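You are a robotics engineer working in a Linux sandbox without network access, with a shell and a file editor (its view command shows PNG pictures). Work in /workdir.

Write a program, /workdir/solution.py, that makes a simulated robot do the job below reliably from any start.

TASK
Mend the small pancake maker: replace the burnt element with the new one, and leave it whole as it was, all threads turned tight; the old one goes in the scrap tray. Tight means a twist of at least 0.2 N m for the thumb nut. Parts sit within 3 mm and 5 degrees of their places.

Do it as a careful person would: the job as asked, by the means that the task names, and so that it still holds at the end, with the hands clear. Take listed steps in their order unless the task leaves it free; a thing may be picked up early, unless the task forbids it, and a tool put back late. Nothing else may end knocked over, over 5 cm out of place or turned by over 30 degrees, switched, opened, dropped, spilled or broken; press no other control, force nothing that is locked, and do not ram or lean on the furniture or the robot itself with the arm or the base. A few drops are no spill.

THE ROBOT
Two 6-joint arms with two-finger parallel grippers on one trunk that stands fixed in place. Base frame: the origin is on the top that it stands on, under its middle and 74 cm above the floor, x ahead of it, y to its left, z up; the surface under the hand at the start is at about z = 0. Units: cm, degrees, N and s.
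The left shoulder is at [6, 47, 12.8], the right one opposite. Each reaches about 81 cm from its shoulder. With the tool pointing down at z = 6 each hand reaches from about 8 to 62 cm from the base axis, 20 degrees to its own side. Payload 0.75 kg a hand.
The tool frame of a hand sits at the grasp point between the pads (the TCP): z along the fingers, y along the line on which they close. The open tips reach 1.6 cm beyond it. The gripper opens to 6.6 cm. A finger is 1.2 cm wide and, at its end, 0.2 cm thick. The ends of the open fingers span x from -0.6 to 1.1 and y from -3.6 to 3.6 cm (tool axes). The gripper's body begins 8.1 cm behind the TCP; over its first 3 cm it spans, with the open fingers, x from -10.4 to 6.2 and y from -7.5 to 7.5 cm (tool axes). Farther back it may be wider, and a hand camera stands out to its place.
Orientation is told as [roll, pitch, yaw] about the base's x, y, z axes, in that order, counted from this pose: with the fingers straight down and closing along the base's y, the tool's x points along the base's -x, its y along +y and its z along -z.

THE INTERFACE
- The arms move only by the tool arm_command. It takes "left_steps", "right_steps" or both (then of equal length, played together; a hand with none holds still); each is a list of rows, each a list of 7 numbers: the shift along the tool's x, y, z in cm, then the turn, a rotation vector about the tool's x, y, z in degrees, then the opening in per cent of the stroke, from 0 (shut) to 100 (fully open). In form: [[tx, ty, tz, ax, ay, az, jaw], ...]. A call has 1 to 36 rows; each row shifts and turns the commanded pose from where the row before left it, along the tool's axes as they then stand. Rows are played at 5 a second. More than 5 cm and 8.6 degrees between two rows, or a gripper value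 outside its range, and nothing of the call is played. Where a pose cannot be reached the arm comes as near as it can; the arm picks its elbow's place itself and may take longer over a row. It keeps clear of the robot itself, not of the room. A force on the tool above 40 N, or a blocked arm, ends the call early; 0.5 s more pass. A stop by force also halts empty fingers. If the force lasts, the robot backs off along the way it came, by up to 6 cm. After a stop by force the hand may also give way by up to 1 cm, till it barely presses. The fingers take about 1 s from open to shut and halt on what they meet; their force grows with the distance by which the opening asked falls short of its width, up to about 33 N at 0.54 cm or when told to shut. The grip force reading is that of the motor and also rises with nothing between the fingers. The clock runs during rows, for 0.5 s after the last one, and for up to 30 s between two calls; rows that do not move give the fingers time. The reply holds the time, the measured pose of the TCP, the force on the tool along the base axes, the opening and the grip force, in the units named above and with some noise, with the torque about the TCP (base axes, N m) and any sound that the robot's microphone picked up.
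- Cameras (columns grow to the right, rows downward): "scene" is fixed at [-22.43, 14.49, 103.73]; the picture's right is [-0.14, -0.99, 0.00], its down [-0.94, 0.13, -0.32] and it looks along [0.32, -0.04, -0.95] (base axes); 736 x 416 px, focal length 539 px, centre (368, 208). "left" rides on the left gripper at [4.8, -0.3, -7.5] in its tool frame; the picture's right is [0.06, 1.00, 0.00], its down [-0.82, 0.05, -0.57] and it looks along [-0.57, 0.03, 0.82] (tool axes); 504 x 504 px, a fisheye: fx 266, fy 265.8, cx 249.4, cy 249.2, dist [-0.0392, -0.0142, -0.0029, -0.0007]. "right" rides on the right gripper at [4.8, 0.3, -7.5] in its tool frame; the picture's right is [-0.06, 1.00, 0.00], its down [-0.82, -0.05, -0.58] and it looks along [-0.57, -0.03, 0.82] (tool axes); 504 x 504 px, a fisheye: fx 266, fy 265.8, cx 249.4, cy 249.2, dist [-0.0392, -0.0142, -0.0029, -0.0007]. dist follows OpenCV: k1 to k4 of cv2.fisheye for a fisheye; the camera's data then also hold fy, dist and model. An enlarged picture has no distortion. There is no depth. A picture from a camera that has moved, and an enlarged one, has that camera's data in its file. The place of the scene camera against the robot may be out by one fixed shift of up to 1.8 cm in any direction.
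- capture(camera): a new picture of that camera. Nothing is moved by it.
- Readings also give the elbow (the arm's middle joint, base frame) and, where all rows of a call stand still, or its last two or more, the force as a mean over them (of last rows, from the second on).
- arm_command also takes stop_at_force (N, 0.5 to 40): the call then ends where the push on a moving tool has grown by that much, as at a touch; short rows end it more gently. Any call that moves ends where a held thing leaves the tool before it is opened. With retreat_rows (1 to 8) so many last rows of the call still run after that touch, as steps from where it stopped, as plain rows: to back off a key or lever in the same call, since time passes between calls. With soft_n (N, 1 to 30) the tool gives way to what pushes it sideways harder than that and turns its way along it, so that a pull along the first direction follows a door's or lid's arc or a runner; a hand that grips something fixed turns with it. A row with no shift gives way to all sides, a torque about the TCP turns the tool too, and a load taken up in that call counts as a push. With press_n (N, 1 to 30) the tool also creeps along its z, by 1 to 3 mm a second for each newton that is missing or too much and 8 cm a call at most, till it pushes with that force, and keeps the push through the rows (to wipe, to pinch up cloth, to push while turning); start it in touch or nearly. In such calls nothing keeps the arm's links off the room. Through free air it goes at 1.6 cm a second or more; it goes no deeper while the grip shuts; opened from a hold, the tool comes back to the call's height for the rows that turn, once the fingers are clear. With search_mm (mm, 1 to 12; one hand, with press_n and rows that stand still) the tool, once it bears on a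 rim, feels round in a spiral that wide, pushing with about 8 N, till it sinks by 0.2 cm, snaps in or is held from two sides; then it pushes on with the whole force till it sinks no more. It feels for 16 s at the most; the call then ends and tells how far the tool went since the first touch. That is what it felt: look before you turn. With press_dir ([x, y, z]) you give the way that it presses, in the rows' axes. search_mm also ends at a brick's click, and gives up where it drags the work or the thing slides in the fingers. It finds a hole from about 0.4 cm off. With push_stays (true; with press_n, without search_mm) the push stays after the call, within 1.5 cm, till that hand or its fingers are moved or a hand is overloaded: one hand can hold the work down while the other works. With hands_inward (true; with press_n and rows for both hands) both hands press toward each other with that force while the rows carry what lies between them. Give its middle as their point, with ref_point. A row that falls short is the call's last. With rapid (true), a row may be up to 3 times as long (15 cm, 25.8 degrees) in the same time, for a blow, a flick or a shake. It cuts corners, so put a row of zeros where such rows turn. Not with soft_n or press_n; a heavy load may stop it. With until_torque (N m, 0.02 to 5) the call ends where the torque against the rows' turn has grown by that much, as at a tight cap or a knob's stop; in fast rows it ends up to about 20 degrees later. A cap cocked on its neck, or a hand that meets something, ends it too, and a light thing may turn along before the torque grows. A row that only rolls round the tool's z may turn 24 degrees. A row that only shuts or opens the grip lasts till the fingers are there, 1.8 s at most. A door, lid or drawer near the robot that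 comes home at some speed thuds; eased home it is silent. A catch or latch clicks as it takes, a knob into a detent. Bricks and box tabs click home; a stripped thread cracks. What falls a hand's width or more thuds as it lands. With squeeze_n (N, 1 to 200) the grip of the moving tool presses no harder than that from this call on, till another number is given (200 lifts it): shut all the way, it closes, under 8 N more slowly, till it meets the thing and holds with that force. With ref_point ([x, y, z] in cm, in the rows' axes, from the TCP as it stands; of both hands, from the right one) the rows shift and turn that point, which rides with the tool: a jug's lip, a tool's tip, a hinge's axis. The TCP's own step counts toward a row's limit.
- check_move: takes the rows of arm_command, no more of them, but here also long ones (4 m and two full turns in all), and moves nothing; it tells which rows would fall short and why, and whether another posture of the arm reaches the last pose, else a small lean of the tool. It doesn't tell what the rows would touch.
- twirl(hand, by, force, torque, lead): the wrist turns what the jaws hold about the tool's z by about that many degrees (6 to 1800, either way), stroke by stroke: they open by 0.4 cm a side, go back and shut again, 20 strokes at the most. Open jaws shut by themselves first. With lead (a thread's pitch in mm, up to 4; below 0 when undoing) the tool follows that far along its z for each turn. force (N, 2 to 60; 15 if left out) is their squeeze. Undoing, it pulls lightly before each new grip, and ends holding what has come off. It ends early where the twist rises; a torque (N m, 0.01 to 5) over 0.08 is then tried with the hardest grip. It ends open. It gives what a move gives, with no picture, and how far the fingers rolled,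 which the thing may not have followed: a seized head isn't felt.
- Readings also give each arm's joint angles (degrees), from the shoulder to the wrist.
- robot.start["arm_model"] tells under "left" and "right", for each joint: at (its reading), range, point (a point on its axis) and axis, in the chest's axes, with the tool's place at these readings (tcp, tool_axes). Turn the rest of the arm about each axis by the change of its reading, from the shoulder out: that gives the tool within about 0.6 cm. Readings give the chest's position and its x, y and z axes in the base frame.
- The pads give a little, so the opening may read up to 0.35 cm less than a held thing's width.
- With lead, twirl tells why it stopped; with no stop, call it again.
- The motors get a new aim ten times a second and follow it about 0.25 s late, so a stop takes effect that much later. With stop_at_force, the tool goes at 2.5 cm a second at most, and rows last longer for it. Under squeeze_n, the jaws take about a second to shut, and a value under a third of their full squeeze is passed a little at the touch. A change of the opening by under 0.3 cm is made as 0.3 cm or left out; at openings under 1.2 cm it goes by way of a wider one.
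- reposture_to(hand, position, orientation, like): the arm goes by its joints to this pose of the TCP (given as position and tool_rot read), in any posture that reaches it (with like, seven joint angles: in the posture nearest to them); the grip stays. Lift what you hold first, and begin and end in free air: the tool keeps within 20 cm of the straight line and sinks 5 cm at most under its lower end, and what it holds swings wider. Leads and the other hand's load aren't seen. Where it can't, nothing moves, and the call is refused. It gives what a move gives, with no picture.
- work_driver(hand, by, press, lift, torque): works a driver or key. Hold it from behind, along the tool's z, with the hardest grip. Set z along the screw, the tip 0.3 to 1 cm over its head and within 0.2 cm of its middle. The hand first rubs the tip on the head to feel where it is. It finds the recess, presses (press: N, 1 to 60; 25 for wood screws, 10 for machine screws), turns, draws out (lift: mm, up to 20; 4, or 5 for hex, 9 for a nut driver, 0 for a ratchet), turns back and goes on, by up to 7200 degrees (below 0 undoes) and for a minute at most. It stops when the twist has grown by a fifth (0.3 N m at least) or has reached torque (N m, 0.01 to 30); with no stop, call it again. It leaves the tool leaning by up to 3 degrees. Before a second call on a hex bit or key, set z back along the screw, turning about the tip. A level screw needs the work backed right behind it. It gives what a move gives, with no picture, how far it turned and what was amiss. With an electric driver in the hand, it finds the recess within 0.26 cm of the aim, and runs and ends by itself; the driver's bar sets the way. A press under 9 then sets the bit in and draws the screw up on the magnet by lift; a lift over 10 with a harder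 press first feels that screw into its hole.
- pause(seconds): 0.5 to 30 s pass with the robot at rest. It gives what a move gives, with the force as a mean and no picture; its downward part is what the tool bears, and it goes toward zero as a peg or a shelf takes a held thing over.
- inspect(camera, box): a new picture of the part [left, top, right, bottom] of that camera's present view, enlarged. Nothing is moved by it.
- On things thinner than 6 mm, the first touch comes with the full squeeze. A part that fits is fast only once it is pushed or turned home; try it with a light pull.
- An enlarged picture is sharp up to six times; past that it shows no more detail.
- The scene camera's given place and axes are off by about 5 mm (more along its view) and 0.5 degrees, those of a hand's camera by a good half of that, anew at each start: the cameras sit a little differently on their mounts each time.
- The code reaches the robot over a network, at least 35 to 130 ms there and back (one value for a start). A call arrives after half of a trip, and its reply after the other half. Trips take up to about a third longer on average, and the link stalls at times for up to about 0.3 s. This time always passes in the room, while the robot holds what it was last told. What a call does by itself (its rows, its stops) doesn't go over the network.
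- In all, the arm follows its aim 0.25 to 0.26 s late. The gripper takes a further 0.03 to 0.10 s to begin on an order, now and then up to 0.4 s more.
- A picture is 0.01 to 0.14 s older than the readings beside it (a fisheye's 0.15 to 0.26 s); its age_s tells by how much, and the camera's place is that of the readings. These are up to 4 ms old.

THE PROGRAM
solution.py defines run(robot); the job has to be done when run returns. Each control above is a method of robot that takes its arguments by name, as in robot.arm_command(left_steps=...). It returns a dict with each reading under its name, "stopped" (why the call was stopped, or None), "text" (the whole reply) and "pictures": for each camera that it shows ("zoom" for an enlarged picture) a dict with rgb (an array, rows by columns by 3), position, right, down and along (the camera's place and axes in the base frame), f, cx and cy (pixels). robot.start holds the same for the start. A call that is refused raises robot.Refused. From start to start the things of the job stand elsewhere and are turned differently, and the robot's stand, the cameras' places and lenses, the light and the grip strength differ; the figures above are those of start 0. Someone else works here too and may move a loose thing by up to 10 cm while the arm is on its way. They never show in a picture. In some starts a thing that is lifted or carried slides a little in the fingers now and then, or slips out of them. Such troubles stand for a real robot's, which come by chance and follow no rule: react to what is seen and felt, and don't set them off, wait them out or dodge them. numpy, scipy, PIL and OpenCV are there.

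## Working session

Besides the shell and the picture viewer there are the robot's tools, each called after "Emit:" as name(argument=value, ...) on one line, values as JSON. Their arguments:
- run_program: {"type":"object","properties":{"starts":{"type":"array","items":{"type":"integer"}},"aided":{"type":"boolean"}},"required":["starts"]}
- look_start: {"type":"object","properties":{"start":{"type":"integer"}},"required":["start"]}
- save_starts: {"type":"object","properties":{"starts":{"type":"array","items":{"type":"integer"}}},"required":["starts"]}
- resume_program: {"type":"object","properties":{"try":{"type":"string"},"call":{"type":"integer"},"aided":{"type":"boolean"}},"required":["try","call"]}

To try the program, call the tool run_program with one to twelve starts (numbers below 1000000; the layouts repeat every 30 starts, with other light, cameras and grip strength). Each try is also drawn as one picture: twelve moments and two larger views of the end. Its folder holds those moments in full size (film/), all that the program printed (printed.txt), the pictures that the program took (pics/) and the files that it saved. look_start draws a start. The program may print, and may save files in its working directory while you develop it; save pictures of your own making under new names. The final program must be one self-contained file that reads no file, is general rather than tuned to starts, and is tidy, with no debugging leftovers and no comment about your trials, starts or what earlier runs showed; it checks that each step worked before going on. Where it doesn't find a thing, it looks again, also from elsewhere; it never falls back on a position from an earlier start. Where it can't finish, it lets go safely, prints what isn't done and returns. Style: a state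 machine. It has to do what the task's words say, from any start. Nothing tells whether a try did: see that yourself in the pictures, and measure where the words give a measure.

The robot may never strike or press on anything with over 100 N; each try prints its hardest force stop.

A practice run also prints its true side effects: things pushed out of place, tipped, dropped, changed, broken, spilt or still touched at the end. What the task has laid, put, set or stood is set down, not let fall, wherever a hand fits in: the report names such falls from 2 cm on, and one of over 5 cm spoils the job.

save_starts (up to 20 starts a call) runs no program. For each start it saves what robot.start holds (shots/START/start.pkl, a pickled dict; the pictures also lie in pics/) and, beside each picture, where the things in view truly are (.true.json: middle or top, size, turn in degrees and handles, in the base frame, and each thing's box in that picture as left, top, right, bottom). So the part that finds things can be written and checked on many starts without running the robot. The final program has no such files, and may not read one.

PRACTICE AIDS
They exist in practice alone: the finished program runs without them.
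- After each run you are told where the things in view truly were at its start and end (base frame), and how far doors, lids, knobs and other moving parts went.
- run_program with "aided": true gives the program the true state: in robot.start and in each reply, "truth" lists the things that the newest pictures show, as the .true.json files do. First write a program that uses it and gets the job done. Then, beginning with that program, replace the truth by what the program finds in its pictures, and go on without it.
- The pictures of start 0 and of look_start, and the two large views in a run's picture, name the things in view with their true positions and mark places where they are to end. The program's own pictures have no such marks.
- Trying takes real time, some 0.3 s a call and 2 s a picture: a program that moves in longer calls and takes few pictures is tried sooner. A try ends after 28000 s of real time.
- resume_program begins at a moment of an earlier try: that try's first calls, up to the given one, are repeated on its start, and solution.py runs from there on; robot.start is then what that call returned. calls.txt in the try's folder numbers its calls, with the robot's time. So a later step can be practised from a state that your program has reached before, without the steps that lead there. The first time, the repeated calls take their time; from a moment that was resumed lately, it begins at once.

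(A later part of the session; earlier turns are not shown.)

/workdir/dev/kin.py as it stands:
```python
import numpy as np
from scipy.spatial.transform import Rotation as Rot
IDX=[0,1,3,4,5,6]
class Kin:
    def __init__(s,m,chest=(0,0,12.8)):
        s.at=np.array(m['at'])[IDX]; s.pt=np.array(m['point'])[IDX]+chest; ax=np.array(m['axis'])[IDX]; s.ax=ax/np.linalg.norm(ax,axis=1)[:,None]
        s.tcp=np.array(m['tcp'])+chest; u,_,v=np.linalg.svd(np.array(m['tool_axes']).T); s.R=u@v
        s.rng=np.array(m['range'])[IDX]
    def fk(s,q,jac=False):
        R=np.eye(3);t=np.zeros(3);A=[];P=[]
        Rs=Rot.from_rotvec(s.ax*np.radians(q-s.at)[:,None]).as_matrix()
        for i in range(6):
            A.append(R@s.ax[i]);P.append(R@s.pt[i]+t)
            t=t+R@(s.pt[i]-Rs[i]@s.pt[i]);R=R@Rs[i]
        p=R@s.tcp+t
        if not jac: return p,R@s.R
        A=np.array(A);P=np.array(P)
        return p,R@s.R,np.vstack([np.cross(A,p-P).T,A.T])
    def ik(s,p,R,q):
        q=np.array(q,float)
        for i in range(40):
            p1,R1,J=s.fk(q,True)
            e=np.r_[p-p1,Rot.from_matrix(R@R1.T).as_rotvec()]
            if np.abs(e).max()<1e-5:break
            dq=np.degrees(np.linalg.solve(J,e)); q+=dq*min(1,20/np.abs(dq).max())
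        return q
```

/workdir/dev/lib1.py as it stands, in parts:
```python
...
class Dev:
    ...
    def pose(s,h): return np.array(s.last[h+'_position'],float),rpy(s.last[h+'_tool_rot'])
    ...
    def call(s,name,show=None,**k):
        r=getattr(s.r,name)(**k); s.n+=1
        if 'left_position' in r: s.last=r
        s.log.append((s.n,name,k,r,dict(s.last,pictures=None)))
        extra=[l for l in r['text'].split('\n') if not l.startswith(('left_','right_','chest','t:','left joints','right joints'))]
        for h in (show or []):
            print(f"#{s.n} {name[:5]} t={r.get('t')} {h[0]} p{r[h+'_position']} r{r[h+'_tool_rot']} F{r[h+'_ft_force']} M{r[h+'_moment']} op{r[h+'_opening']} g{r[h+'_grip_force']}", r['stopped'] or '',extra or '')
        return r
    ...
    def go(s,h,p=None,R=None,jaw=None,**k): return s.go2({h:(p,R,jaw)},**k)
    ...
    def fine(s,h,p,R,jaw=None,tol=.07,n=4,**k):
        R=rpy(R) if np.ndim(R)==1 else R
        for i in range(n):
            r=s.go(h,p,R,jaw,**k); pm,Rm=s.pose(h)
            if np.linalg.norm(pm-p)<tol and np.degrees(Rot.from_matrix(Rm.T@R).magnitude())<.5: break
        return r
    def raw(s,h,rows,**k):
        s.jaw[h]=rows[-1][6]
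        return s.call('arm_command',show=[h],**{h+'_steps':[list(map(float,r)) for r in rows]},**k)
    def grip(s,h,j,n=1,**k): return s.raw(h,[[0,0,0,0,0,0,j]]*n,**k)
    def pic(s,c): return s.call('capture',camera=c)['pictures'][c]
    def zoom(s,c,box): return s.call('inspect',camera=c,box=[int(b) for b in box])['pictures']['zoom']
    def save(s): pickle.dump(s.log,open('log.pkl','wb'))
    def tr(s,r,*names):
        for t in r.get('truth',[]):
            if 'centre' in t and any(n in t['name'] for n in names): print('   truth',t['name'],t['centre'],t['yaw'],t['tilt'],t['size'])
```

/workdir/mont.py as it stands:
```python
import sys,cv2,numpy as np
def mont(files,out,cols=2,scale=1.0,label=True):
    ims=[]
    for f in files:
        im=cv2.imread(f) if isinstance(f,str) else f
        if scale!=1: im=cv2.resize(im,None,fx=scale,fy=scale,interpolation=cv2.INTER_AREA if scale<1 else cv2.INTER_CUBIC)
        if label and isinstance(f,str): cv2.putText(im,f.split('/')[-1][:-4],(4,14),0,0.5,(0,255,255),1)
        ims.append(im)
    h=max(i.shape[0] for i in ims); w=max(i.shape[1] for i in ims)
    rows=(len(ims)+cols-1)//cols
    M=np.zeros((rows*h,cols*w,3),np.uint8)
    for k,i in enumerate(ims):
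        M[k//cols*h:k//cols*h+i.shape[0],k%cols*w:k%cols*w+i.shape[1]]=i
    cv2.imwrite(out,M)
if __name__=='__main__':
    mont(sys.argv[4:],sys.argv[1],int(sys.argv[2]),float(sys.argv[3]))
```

Emit:
run_program(starts=[18], aided=true)

```text
start 18: the program ran to its end; ended at 318 s after 24 calls; force stops 0; side effects: none; picture: runs/007_start18/film.png
truly, at the start (base frame, cm): well plate middle [27.0, 11.0, 4.2], turned -90.0 degrees; new element middle [6.7, -22.5, 1.5], turned -59.0 degrees; thumb nut middle [27.0, 21.4, 6.0], turned -90.0 degrees; thumb nut middle [27.0, 0.6, 6.0], turned -90.0 degrees; scrap tray top [37.0, -16.5, 0.4], turned -90.0 degrees; leaflet middle [51.8, 19.7, 13.3], turned -84.0 degrees; scrap tray middle [37.0, -16.5, 1.8], turned -90.0 degrees; card insert middle [20.0, -16.0, 1.4], turned -90.0 degrees; small pancake maker middle [26.8, 11.0, 2.9], turned -90.0 degrees
truly, at the end (base frame, cm): well plate middle [26.9, 11.1, 4.2], turned -89.0 degrees; new element middle [6.7, -22.5, 1.5], turned -59.0 degrees; thumb nut middle [26.7, 21.6, 6.6], turned -10.0 degrees; thumb nut middle [27.1, 0.7, 6.0], turned -89.0 degrees; scrap tray top [37.0, -16.5, 0.4], turned -90.0 degrees; small pancake maker middle [26.7, 11.1, 2.9], turned -89.0 degrees; card insert middle [20.0, -16.0, 1.4], turned -90.0 degrees; leaflet middle [51.8, 19.7, 13.3], turned -84.0 degrees; scrap tray middle [37.0, -16.5, 1.8], turned -90.0 degrees
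#1 arm_c t=1.8 r p[21.93, -22.02, 22.17] r[0.4, -0.3, 0.2] F[1.7, 1.8, 1.3] M[-0.08, -0.01, 0.01] op6.6 g0.0  
#2 arm_c t=3.6 l p[26.99, 21.34, 10.97] r[0.2, -0.1, 0.2] F[2.9, -2.7, -0.2] M[0.03, 0.01, -0.01] op4.59 g0.1  
#4 arm_c t=4.7 l p[26.97, 21.54, 7.28] r[0.2, -0.2, -0.2] F[-0.8, -0.4, 1.2] M[0.08, 0.05, -0.01] op4.59 g0.1  
#5 arm_c t=5.5 l p[27.08, 21.39, 7.21] r[0.0, 0.2, -0.3] F[-1.3, 1.3, -0.1] M[-0.01, -0.05, 0.0] op4.59 g0.0  
#6 arm_c t=6.3 l p[26.99, 21.52, 7.38] r[0.0, 0.0, 0.3] F[3.0, -3.2, -0.9] M[0.04, 0.07, 0.01] op4.59 g0.1  
#7 arm_c t=7.1 l p[27.06, 21.36, 7.23] r[0.1, 0.0, 0.1] F[-1.1, 2.4, 0.6] M[0.09, 0.13, 0.03] op4.59 g0.1  
#10 arm_c t=9.3 l p[27.19, 21.57, 7.2] r[0.7, -0.1, 0.3] F[-3.6, 5.7, 4.4] M[0.18, 0.1, 0.04] op2.51 g13.0  
#13 twirl t=96.5 l p[27.28, 21.66, 7.0] r[-0.7, -0.1, 96.4] F[0.1, -0.8, -0.4] M[-0.06, -0.03, -0.01] op6.6 g0.0  ['fingers rolled: -640.0', 'strokes: 5']
   truth thumb nut [26.8, 21.5, 6.2] 167.0 0 [2.6, 2.6, 2.2]
   truth thumb nut [27.0, 0.7, 6.0] -89.0 0 [2.6, 2.6, 2.2]
   truth small pancake maker [26.7, 11.1, 2.9] -89.0 0 [23.4, 18.8, 5.8]
#16 twirl t=170.7 l p[27.03, 21.86, 7.06] r[-0.5, -0.7, 94.0] F[0.7, 0.5, 0.6] M[0.05, 0.07, 0.01] op5.74 g0.2  ['fingers rolled: -720.0', 'strokes: 5']
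   truth thumb nut [26.7, 21.5, 6.4] 164.0 0 [2.6, 2.6, 2.2]
   truth thumb nut [27.1, 0.7, 6.0] -89.0 0 [2.6, 2.6, 2.2]
   truth small pancake maker [26.7, 11.1, 2.9] -89.0 0 [23.4, 18.8, 5.8]
#19 twirl t=249.2 l p[26.99, 21.73, 7.17] r[-0.9, -0.9, 91.9] F[1.1, 0.3, 0.4] M[0.07, 0.1, -0.01] op6.6 g0.0  ['fingers rolled: -720.0', 'strokes: 5']
   truth thumb nut [26.7, 21.5, 6.6] 161.0 0 [2.6, 2.6, 2.2]
   truth thumb nut [27.1, 0.7, 6.0] -89.0 0 [2.6, 2.6, 2.2]
   truth small pancake maker [26.7, 11.1, 2.9] -89.0 0 [23.4, 18.8, 5.8]
#22 twirl t=318.0 l p[27.03, 21.87, 7.58] r[-0.7, -0.8, 100.0] F[1.7, -2.1, -0.1] M[0.07, 0.11, 0.06] op6.57 g0.0  ['fingers rolled: -550.0', 'strokes: 4']
   truth thumb nut [26.7, 21.6, 6.6] -10.0 0 [2.6, 2.6, 2.2]
   truth thumb nut [27.1, 0.7, 6.0] -89.0 0 [2.6, 2.6, 2.2]
   truth small pancake maker [26.7, 11.1, 2.9] -89.0 0 [23.4, 18.8, 5.8]
```

```bash
cd /workdir; ls -l --time-style=full-iso runs/007_start18 | head; python3 -c "
import pickle
L=pickle.load(open('runs/007_start18/log.pkl','rb'))
print(L[21][3]['text']); print([k for k in L[21][3]])"; ls runs/007_start18/pics/*.png | tr '\n' ' '; python3 mont.py pics/m.png 3 1 runs/007_start18/pics/0{03,08,09,12,15,24}_*.png
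```

```text
total 14012
-rw-r--r-- 1 agent agent      440 1970-01-01 00:00:00.000000000 +0000 calls.txt
drwxr-xr-x 2 agent agent     4096 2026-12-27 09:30:02.024996246 +0000 film
-rw-r--r-- 1 agent agent  1276704 1970-01-01 00:00:00.000000000 +0000 film.png
-rw-r--r-- 1 agent agent 10597975 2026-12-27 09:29:44.332997040 +0000 log.pkl
drwxr-xr-x 2 agent agent     4096 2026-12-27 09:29:44.316076961 +0000 pics
-rw-r--r-- 1 agent agent     2164 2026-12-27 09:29:42.988997101 +0000 printed.txt
-rw-r--r-- 1 agent agent      644 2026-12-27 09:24:07.778284632 +0000 solution.py
-rw-r--r-- 1 agent agent  2448560 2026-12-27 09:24:09.189012091 +0000 start.pkl
t: 318.0
left_position: [27.03, 21.87, 7.58]
left_tool_rot: [-0.7, -0.8, 100.0]
left_ft_force: [1.7, -2.1, -0.1]
left_mean force: [0.78, -0.95, 0.38]
left_moment: [0.07, 0.11, 0.06]
left_opening: 6.57
left_grip_force: 0.0
left_joint angles: [50.7, 1.9, 0.0, 118.2, -1.2, 60.3, 151.3]
left_elbow: [10.4, 41.58, 42.59]
right_position: [21.78, -22.17, 22.06]
right_tool_rot: [0.8, -0.3, 0.1]
right_ft_force: [0.0, 0.1, -0.1]
right_mean force: [-0.08, 0.1, 0.02]
right_moment: [-0.02, 0.01, 0.01]
right_opening: 6.6
right_grip_force: 0.0
right_joint angles: [57.4, -12.8, 0.0, 105.4, 0.2, 86.6, 57.3]
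right_elbow: [5.5, -47.7, 43.4]
chest position: [0.03, 0.02, 12.81]
chest axes: [[1.0, 0.0, 0.0], [0.0, 1.0, 0.0], [0.0, 0.0, 1.0]]
fingers rolled: -550.0
strokes: 4
['stopped', 'text', 't', 'left_position', 'left_tool_rot', 'left_ft_force', 'left_mean force', 'left_moment', 'left_opening', 'left_grip_force', 'left_joint angles', 'left_elbow', 'right_position', 'right_tool_rot', 'right_ft_force', 'right_mean force', 'right_moment', 'right_opening', 'right_grip_force', 'right_joint angles', 'right_elbow', 'chest position', 'chest axes', 'fingers rolled', 'strokes', 'truth', 'pictures']
runs/007_start18/pics/000_left.png runs/007_start18/pics/000_right.png runs/007_start18/pics/000_scene.png runs/007_start18/pics/003_left.png runs/007_start18/pics/009_left.png runs/007_start18/pics/010_zoom.png runs/007_start18/pics/012_left.png runs/007_start18/pics/013_zoom.png runs/007_start18/pics/016_scene.png runs/007_start18/pics/017_left.png runs/007_start18/pics/020_scene.png runs/007_start18/pics/021_left.png runs/007_start18/pics/024_scene.png runs/007_start18/pics/025_left.png runs/007_start18/pics/028_scene.png runs/007_start18/pics/029_left.png [ WARN:0@0.021] global loadsave.cpp:275 findDecoder imread_('runs/007_start18/pics/008_*.png'): can't open/read file: check file path/integrity
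[ WARN:0@0.040] global loadsave.cpp:275 findDecoder imread_('runs/007_start18/pics/015_*.png'): can't open/read file: check file path/integrity
Traceback (most recent call last):
  File "/workdir/mont.py", line 16, in <module>
    mont(sys.argv[4:],sys.argv[1],int(sys.argv[2]),float(sys.argv[3]))
    ~~~~^^^^^^^^^^^^^^^^^^^^^^^^^^^^^^^^^^^^^^^^^^^^^^^^^^^^^^^^^^^^^^
  File "/workdir/mont.py", line 9, in mont
    h=max(i.shape[0] for i in ims); w=max(i.shape[1] for i in ims)
  File "/workdir/mont.py", line 9, in <genexpr>
    h=max(i.shape[0] for i in ims); w=max(i.shape[1] for i in ims)
          ^^^^^^^
AttributeError: 'NoneType' object has no attribute 'shape'
```

View /workdir/pics/m.png

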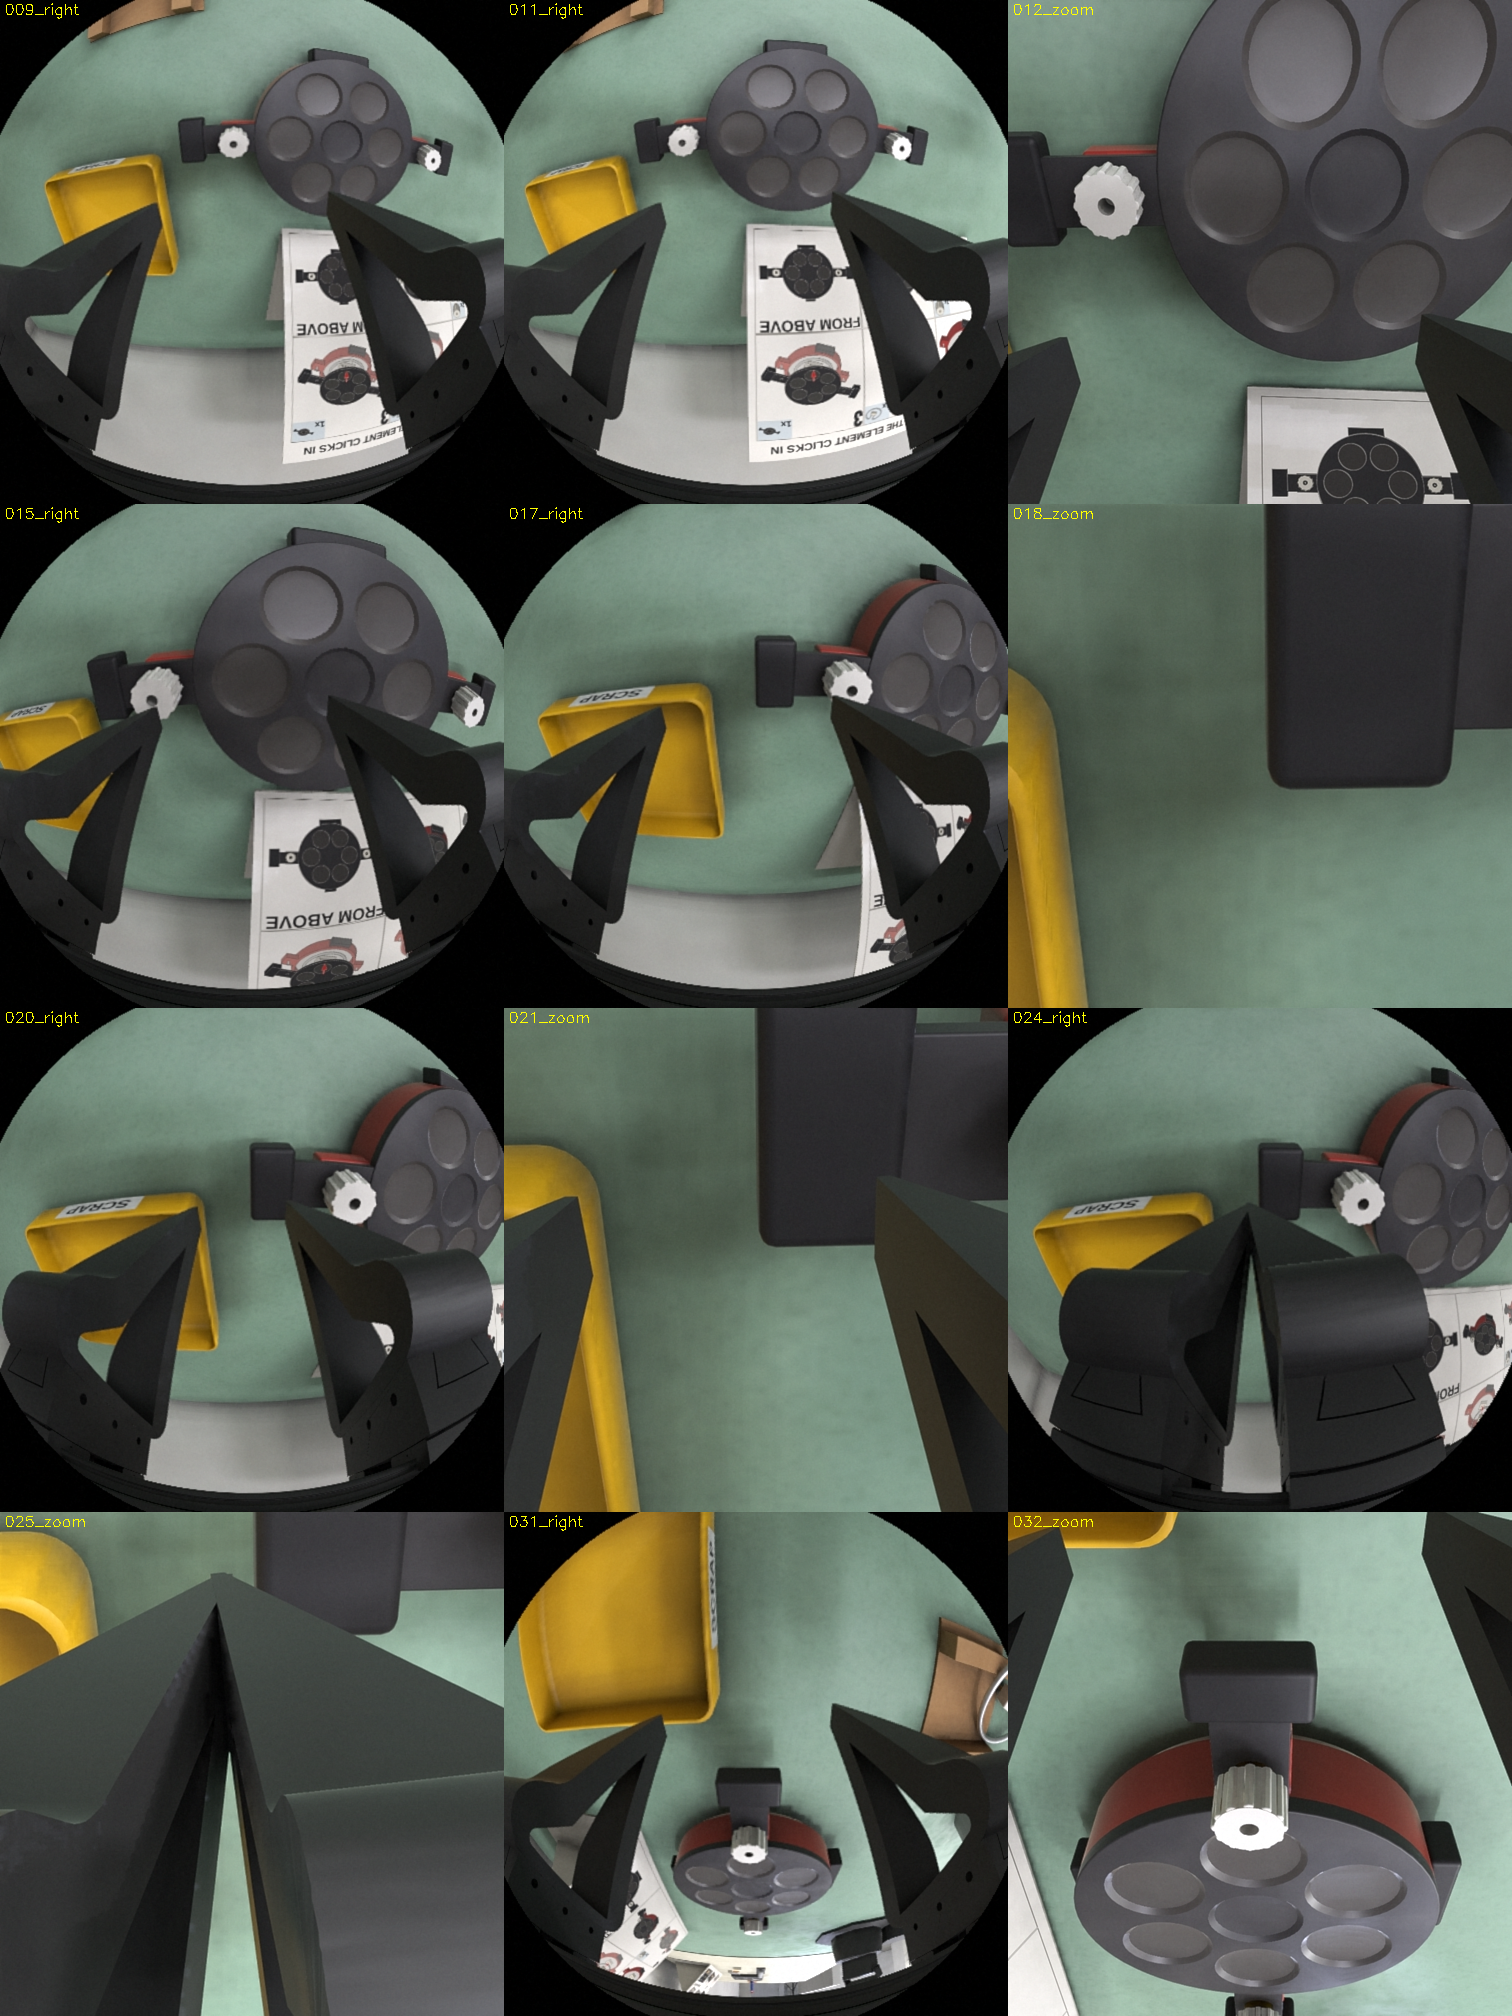

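```bash
cd /workdir; cat runs/007_start18/calls.txt | head -14; sed -i 's/^    mont(sys.argv\[4:\]/    import os; os.path.exists(sys.argv[1]) and os.remove(sys.argv[1])\n    mont([f for f in sys.argv[4:] if os.path.exists(f)]/' mont.py; python3 mont.py pics/m.png 3 1 runs/007_start18/pics/0{09,10,13,17,25,29}_*.png
```

```text
1 1.8 s arm_command
2 3.6 s arm_command
3 3.7 s capture
4 4.7 s arm_command
5 5.5 s arm_command
6 6.3 s arm_command
7 7.1 s arm_command
8 7.2 s capture
9 7.3 s inspect
10 9.3 s arm_command
11 9.4 s capture
12 9.4 s inspect
13 96.5 s twirl
14 96.6 s capture
```

View /workdir/pics/m.png

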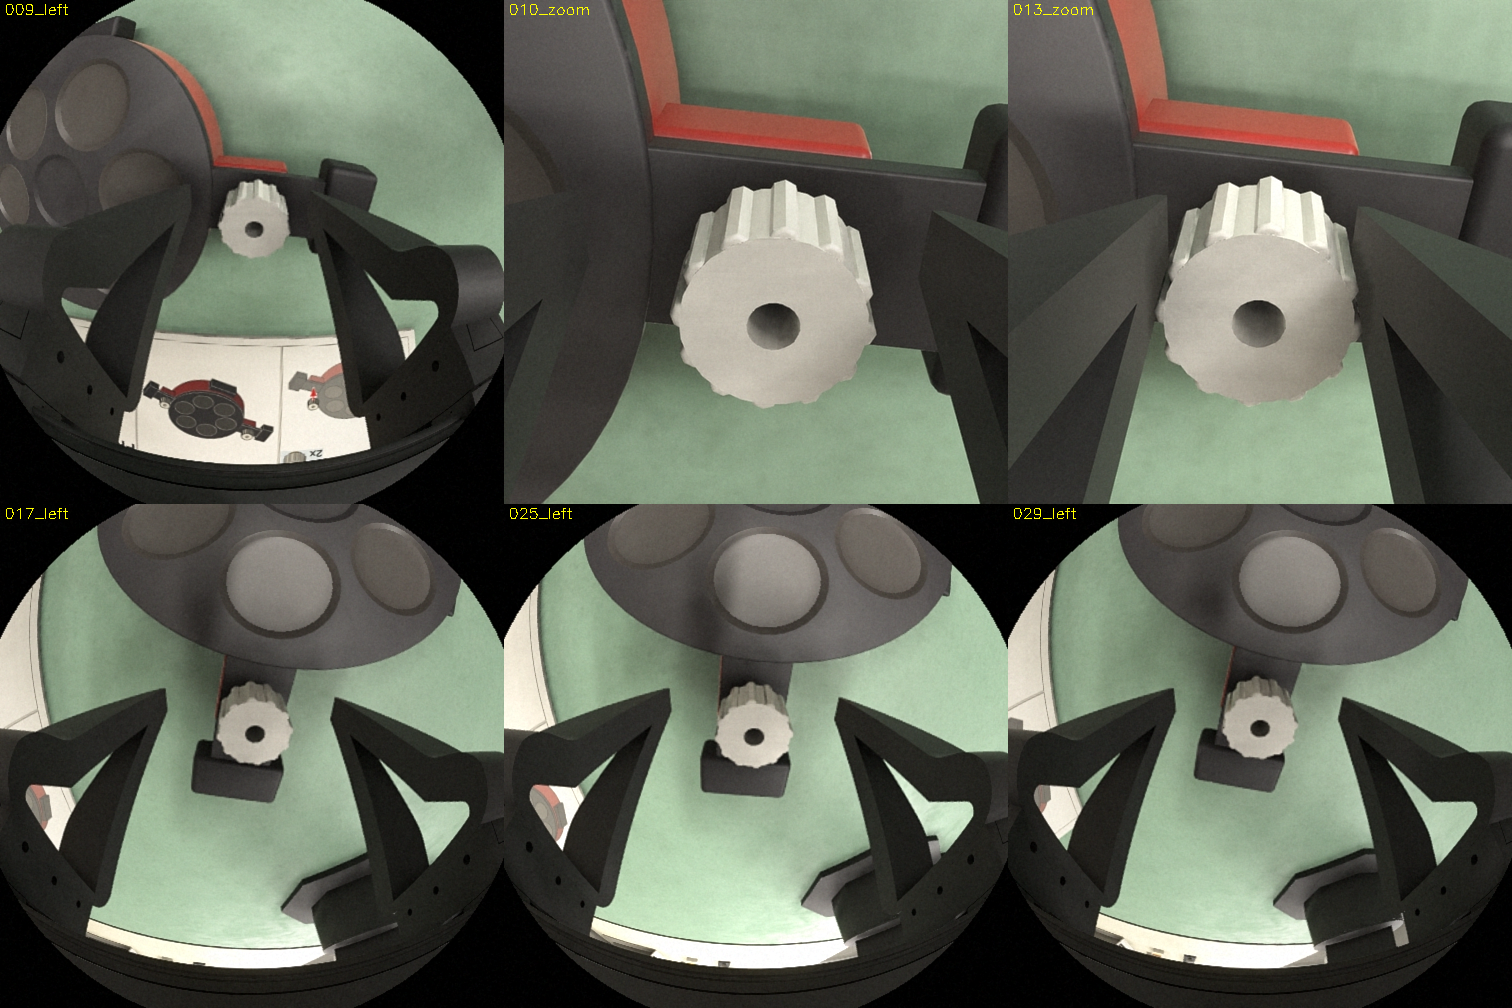

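```bash
cd /workdir; ls -l --time-style=full-iso runs/006_start18 | grep -E "start.pkl|log.pkl"; cat > dev/top.py <<'E'
import pickle,numpy as np,cv2,sys
sys.path.insert(0,'/workdir'); from mont import mont
out=[]
for s in (4,19,25,11):
    P=pickle.load(open(f'shots/{s}/start.pkl','rb'))['pictures']['scene']
    k=6
    X,Y=np.meshgrid(np.arange(70,-20,-1/k),np.arange(65,-65,-1/k),indexing='ij')
    D=np.stack([X,Y,0*X],-1)-P['position']
    z=D@P['along'];u=D@P['right']/z*P['f']+P['cx'];v=D@P['down']/z*P['f']+P['cy']
    im=cv2.remap(P['rgb'][:,:,::-1].copy(),u.astype('f'),v.astype('f'),1)
    for x in range(-10,70,10):
        cv2.line(im,(0,(70-x)*k),(130*k,(70-x)*k),(255,255,0),1); cv2.putText(im,str(x),(0,(70-x)*k),0,.5,(0,255,255))
    for y in range(-60,65,10):
        cv2.line(im,((65-y)*k,0),((65-y)*k,90*k),(255,255,0),1); cv2.putText(im,str(y),((65-y)*k,12),0,.5,(0,255,255))
    out.append(im)
mont(out,'pics/m.png',2)
E
python3 dev/top.py
```

```text
-rw-r--r-- 1 agent agent 14008591 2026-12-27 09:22:51.209015593 +0000 log.pkl
-rw-r--r-- 1 agent agent  2447401 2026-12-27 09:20:21.529022315 +0000 start.pkl
```

View /workdir/pics/m.png

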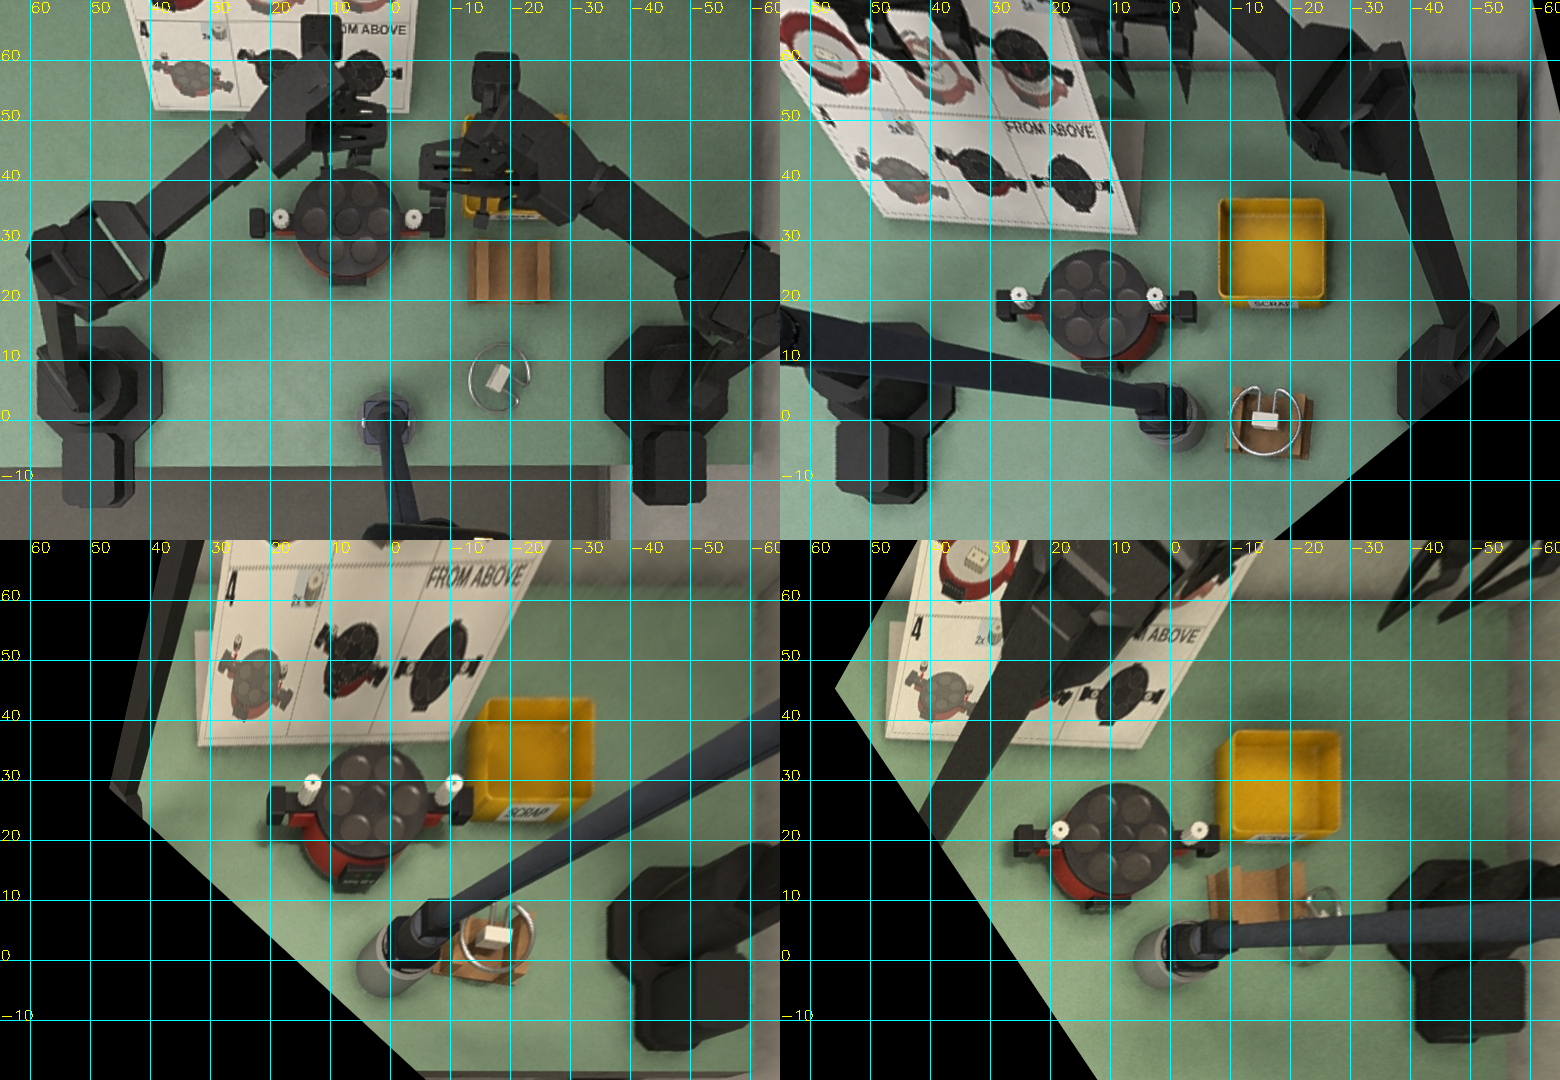

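```bash
cd /workdir; cat > solution.py <<'E'
import sys; sys.path.insert(0,'/workdir/dev')
from lib1 import *
def roll(d,h,deg,jaw,dz=0,**k):
    n=math.ceil(abs(deg)/23.9)
    return d.raw(h,[[0,0,dz/n,0,0,deg/n,jaw]]*n,**k)
def truth(d,*n): d.tr(d.call('capture',camera='scene'),*n)
def run(robot):
    d=Dev(robot)
    try:
        d.go('right',[22,-22,22],[0,0,0])
        for h,N,y0,park in (('left',np.array([27,21.4,0]),-190,[30,30,0]),('right',np.array([27,.6,0]),-90,[14,-3,0])):
            d.go(h,N+[0,0,12],[0,0,0],jaw=65)
            d.fine(h,N+[0,0,11],[0,0,y0],n=2)
            d.fine(h,N+[0,0,7.2],[0,0,y0],n=2)
            for i in range(8):
                d.grip(h,0,squeeze_n=200 if i==0 else 15)
                roll(d,h,-290,0,dz=-.08)
                if i==7: break
                d.grip(h,55)
                roll(d,h,290,55)
                if i in(0,5,6): truth(d,'nut','maker')
            d.pic(h)
            p,R=d.pose(h)
            d.go(h,p+[0,0,3],R,step=.5); d.pic(h); d.zoom(h,[170,100,330,260]); truth(d,'nut','maker')
            d.go(h,np.array(park)+[0,0,11],[0,0,y0+290])
            d.go(h,np.array(park)+[0,0,4],[0,0,y0+290])
            p,R=d.pose(h)
            d.go(h,p+[0,0,-3],R,step=.3,stop_at_force=6); truth(d,'nut')
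            d.grip(h,65)
            d.go(h,np.array(park)+[0,0,14],[0,0,y0+290]); d.pic(h);truth(d,'nut')
            d.go(h,[24,30 if h=='left' else -22,20],[0,0,0],jaw=100)
        h='left'
        d.fine(h,[27,25.5,11],[0,0,-90],n=2); d.pic(h)
        d.fine(h,[27,25.5,4.4],[0,0,-90],n=2); d.pic(h)
        d.grip(h,0,squeeze_n=200); d.pic(h)
        for i in range(4):
            p,R=d.pose(h); d.go(h,p+[0,0,1.2],[0,0,-90],step=.4,hold=3); truth(d,'plate','maker')
        d.pic(h)
    finally: d.save()
E
```

```text
(no output)
```

Emit:
run_program(starts=[18], aided=true)

```text
start 18: the program ran to its end; ended at 201 s after 122 calls; force stops 0; side effects: none; picture: runs/008_start18/film.png
truly, at the start (base frame, cm): well plate middle [27.0, 11.0, 4.2], turned -90.0 degrees; new element middle [6.7, -22.5, 1.5], turned -59.0 degrees; thumb nut middle [27.0, 21.4, 6.0], turned -90.0 degrees; thumb nut middle [27.0, 0.6, 6.0], turned -90.0 degrees; scrap tray top [37.0, -16.5, 0.4], turned -90.0 degrees; leaflet middle [51.8, 19.7, 13.3], turned -84.0 degrees; scrap tray middle [37.0, -16.5, 1.8], turned -90.0 degrees; card insert middle [20.0, -16.0, 1.4], turned -90.0 degrees; small pancake maker middle [26.8, 11.0, 2.9], turned -90.0 degrees
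truly, at the end (base frame, cm): well plate middle [27.2, 9.3, 4.2], turned -95.0 degrees; new element middle [6.7, -22.5, 1.5], turned -59.0 degrees; thumb nut middle [28.0, 19.6, 6.0], turned -95.0 degrees; thumb nut middle [14.2, -3.7, 1.1], turned -34.0 degrees; scrap tray top [37.0, -16.5, 0.4], turned -90.0 degrees; card insert middle [20.0, -16.0, 1.4], turned -90.0 degrees; small pancake maker middle [27.0, 9.3, 2.9], turned -95.0 degrees; leaflet middle [51.8, 19.7, 13.3], turned -84.0 degrees; scrap tray middle [37.0, -16.5, 1.8], turned -90.0 degrees
ot ["stopped in row 10 (right hand): the force on the tool changed by as much as was asked; the commanded pose now lies on the row's line, as far along as the tool got"]
   truth thumb nut [27.8, 20.9, 6.0] -94.0 0 [2.6, 2.6, 2.2]
   truth thumb nut [14.2, -3.7, 1.1] -34.0 1 [2.6, 2.6, 2.2]
#101 arm_c t=181.3 r p[13.99, -3.08, 1.82] r[-0.3, 0.4, -160.1] F[-0.7, -0.8, 0.2] M[0.06, -0.05, 0.0] op4.28 g0.1  
#102 arm_c t=182.9 r p[14.1, -3.04, 13.75] r[0.4, 0.0, -160.3] F[0.4, 0.1, -2.6] M[0.01, -0.04, 0.0] op4.28 g0.1  
   truth thumb nut [27.8, 20.9, 6.0] -94.0 0 [2.6, 2.6, 2.2]
   truth thumb nut [14.2, -3.7, 1.1] -34.0 0 [2.6, 2.6, 2.2]
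#105 arm_c t=185.1 r p[16.98, -8.52, 16.13] r[-0.3, 0.6, -111.7] F[0.8, 4.6, 0.1] M[0.09, 0.01, -0.03] op6.57 g0.0  ['right hand out of reach, approached as far as the arm can: row 7 (row 7: joint 6 at its end (1 is at the shoulder); short by 0.7 cm and 4.0 degrees)']
#106 arm_c t=188.1 l p[26.87, 25.77, 10.19] r[-1.3, 0.9, -89.5] F[0.4, -0.1, 2.0] M[0.07, 0.1, 0.02] op6.57 g0.1  
#107 arm_c t=188.8 l p[27.04, 25.48, 11.17] r[0.3, 0.1, -90.4] F[-0.4, -0.4, -1.8] M[-0.06, -0.07, 0.0] op6.57 g0.1  
#109 arm_c t=190.1 l p[27.45, 25.89, 4.91] r[0.8, -0.1, -88.0] F[-2.2, 6.9, 19.5] M[0.12, -0.48, 0.23] op6.54 g0.1  
#110 arm_c t=190.9 l p[27.58, 26.02, 4.44] r[0.5, 0.2, -87.8] F[0.9, 11.5, 20.4] M[0.25, -0.58, 0.47] op6.6 g1.0  
#112 arm_c t=192.6 l p[26.95, 25.29, 4.2] r[-0.1, -0.3, -91.2] F[1.6, 4.1, 16.0] M[0.06, -0.01, 0.0] op0.0 g17.2  
#114 arm_c t=195.0 l p[27.02, 24.58, 5.92] r[0.6, -0.8, -90.4] F[1.8, 0.5, 9.1] M[-0.1, -0.06, 0.03] op0.0 g16.6  
   truth well plate [27.2, 9.6, 4.6] -95.0 4 [31.2, 17.2, 1.8]
   truth small pancake maker [27.0, 9.5, 3.3] -95.0 4 [23.4, 18.8, 5.8]
#116 arm_c t=197.1 l p[26.6, 24.71, 6.64] r[-0.4, 0.4, -90.3] F[0.6, -0.8, -0.3] M[-0.08, -0.03, 0.04] op0.0 g16.9  
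   truth well plate [27.2, 9.3, 4.2] -95.0 0 [31.2, 17.2, 1.8]
   truth small pancake maker [27.0, 9.3, 2.9] -95.0 0 [23.4, 18.8, 5.8]
#118 arm_c t=199.2 l p[26.43, 24.9, 7.48] r[-0.7, 0.7, -89.9] F[0.0, 0.2, -2.7] M[-0.05, -0.07, -0.01] op0.0 g17.6  
   truth well plate [27.2, 9.3, 4.2] -95.0 0 [31.2, 17.2, 1.8]
   truth small pancake maker [27.0, 9.3, 2.9] -95.0 0 [23.4, 18.8, 5.8]
#120 arm_c t=201.2 l p[26.43, 24.93, 8.64] r[-0.2, 0.1, -90.6] F[0.2, 0.4, -2.0] M[-0.08, -0.05, 0.0] op0.0 g18.1  
   truth well plate [27.2, 9.3, 4.2] -95.0 0 [31.2, 17.2, 1.8]
   truth small pancake maker [27.0, 9.3, 2.9] -95.0 0 [23.4, 18.8, 5.8]
```

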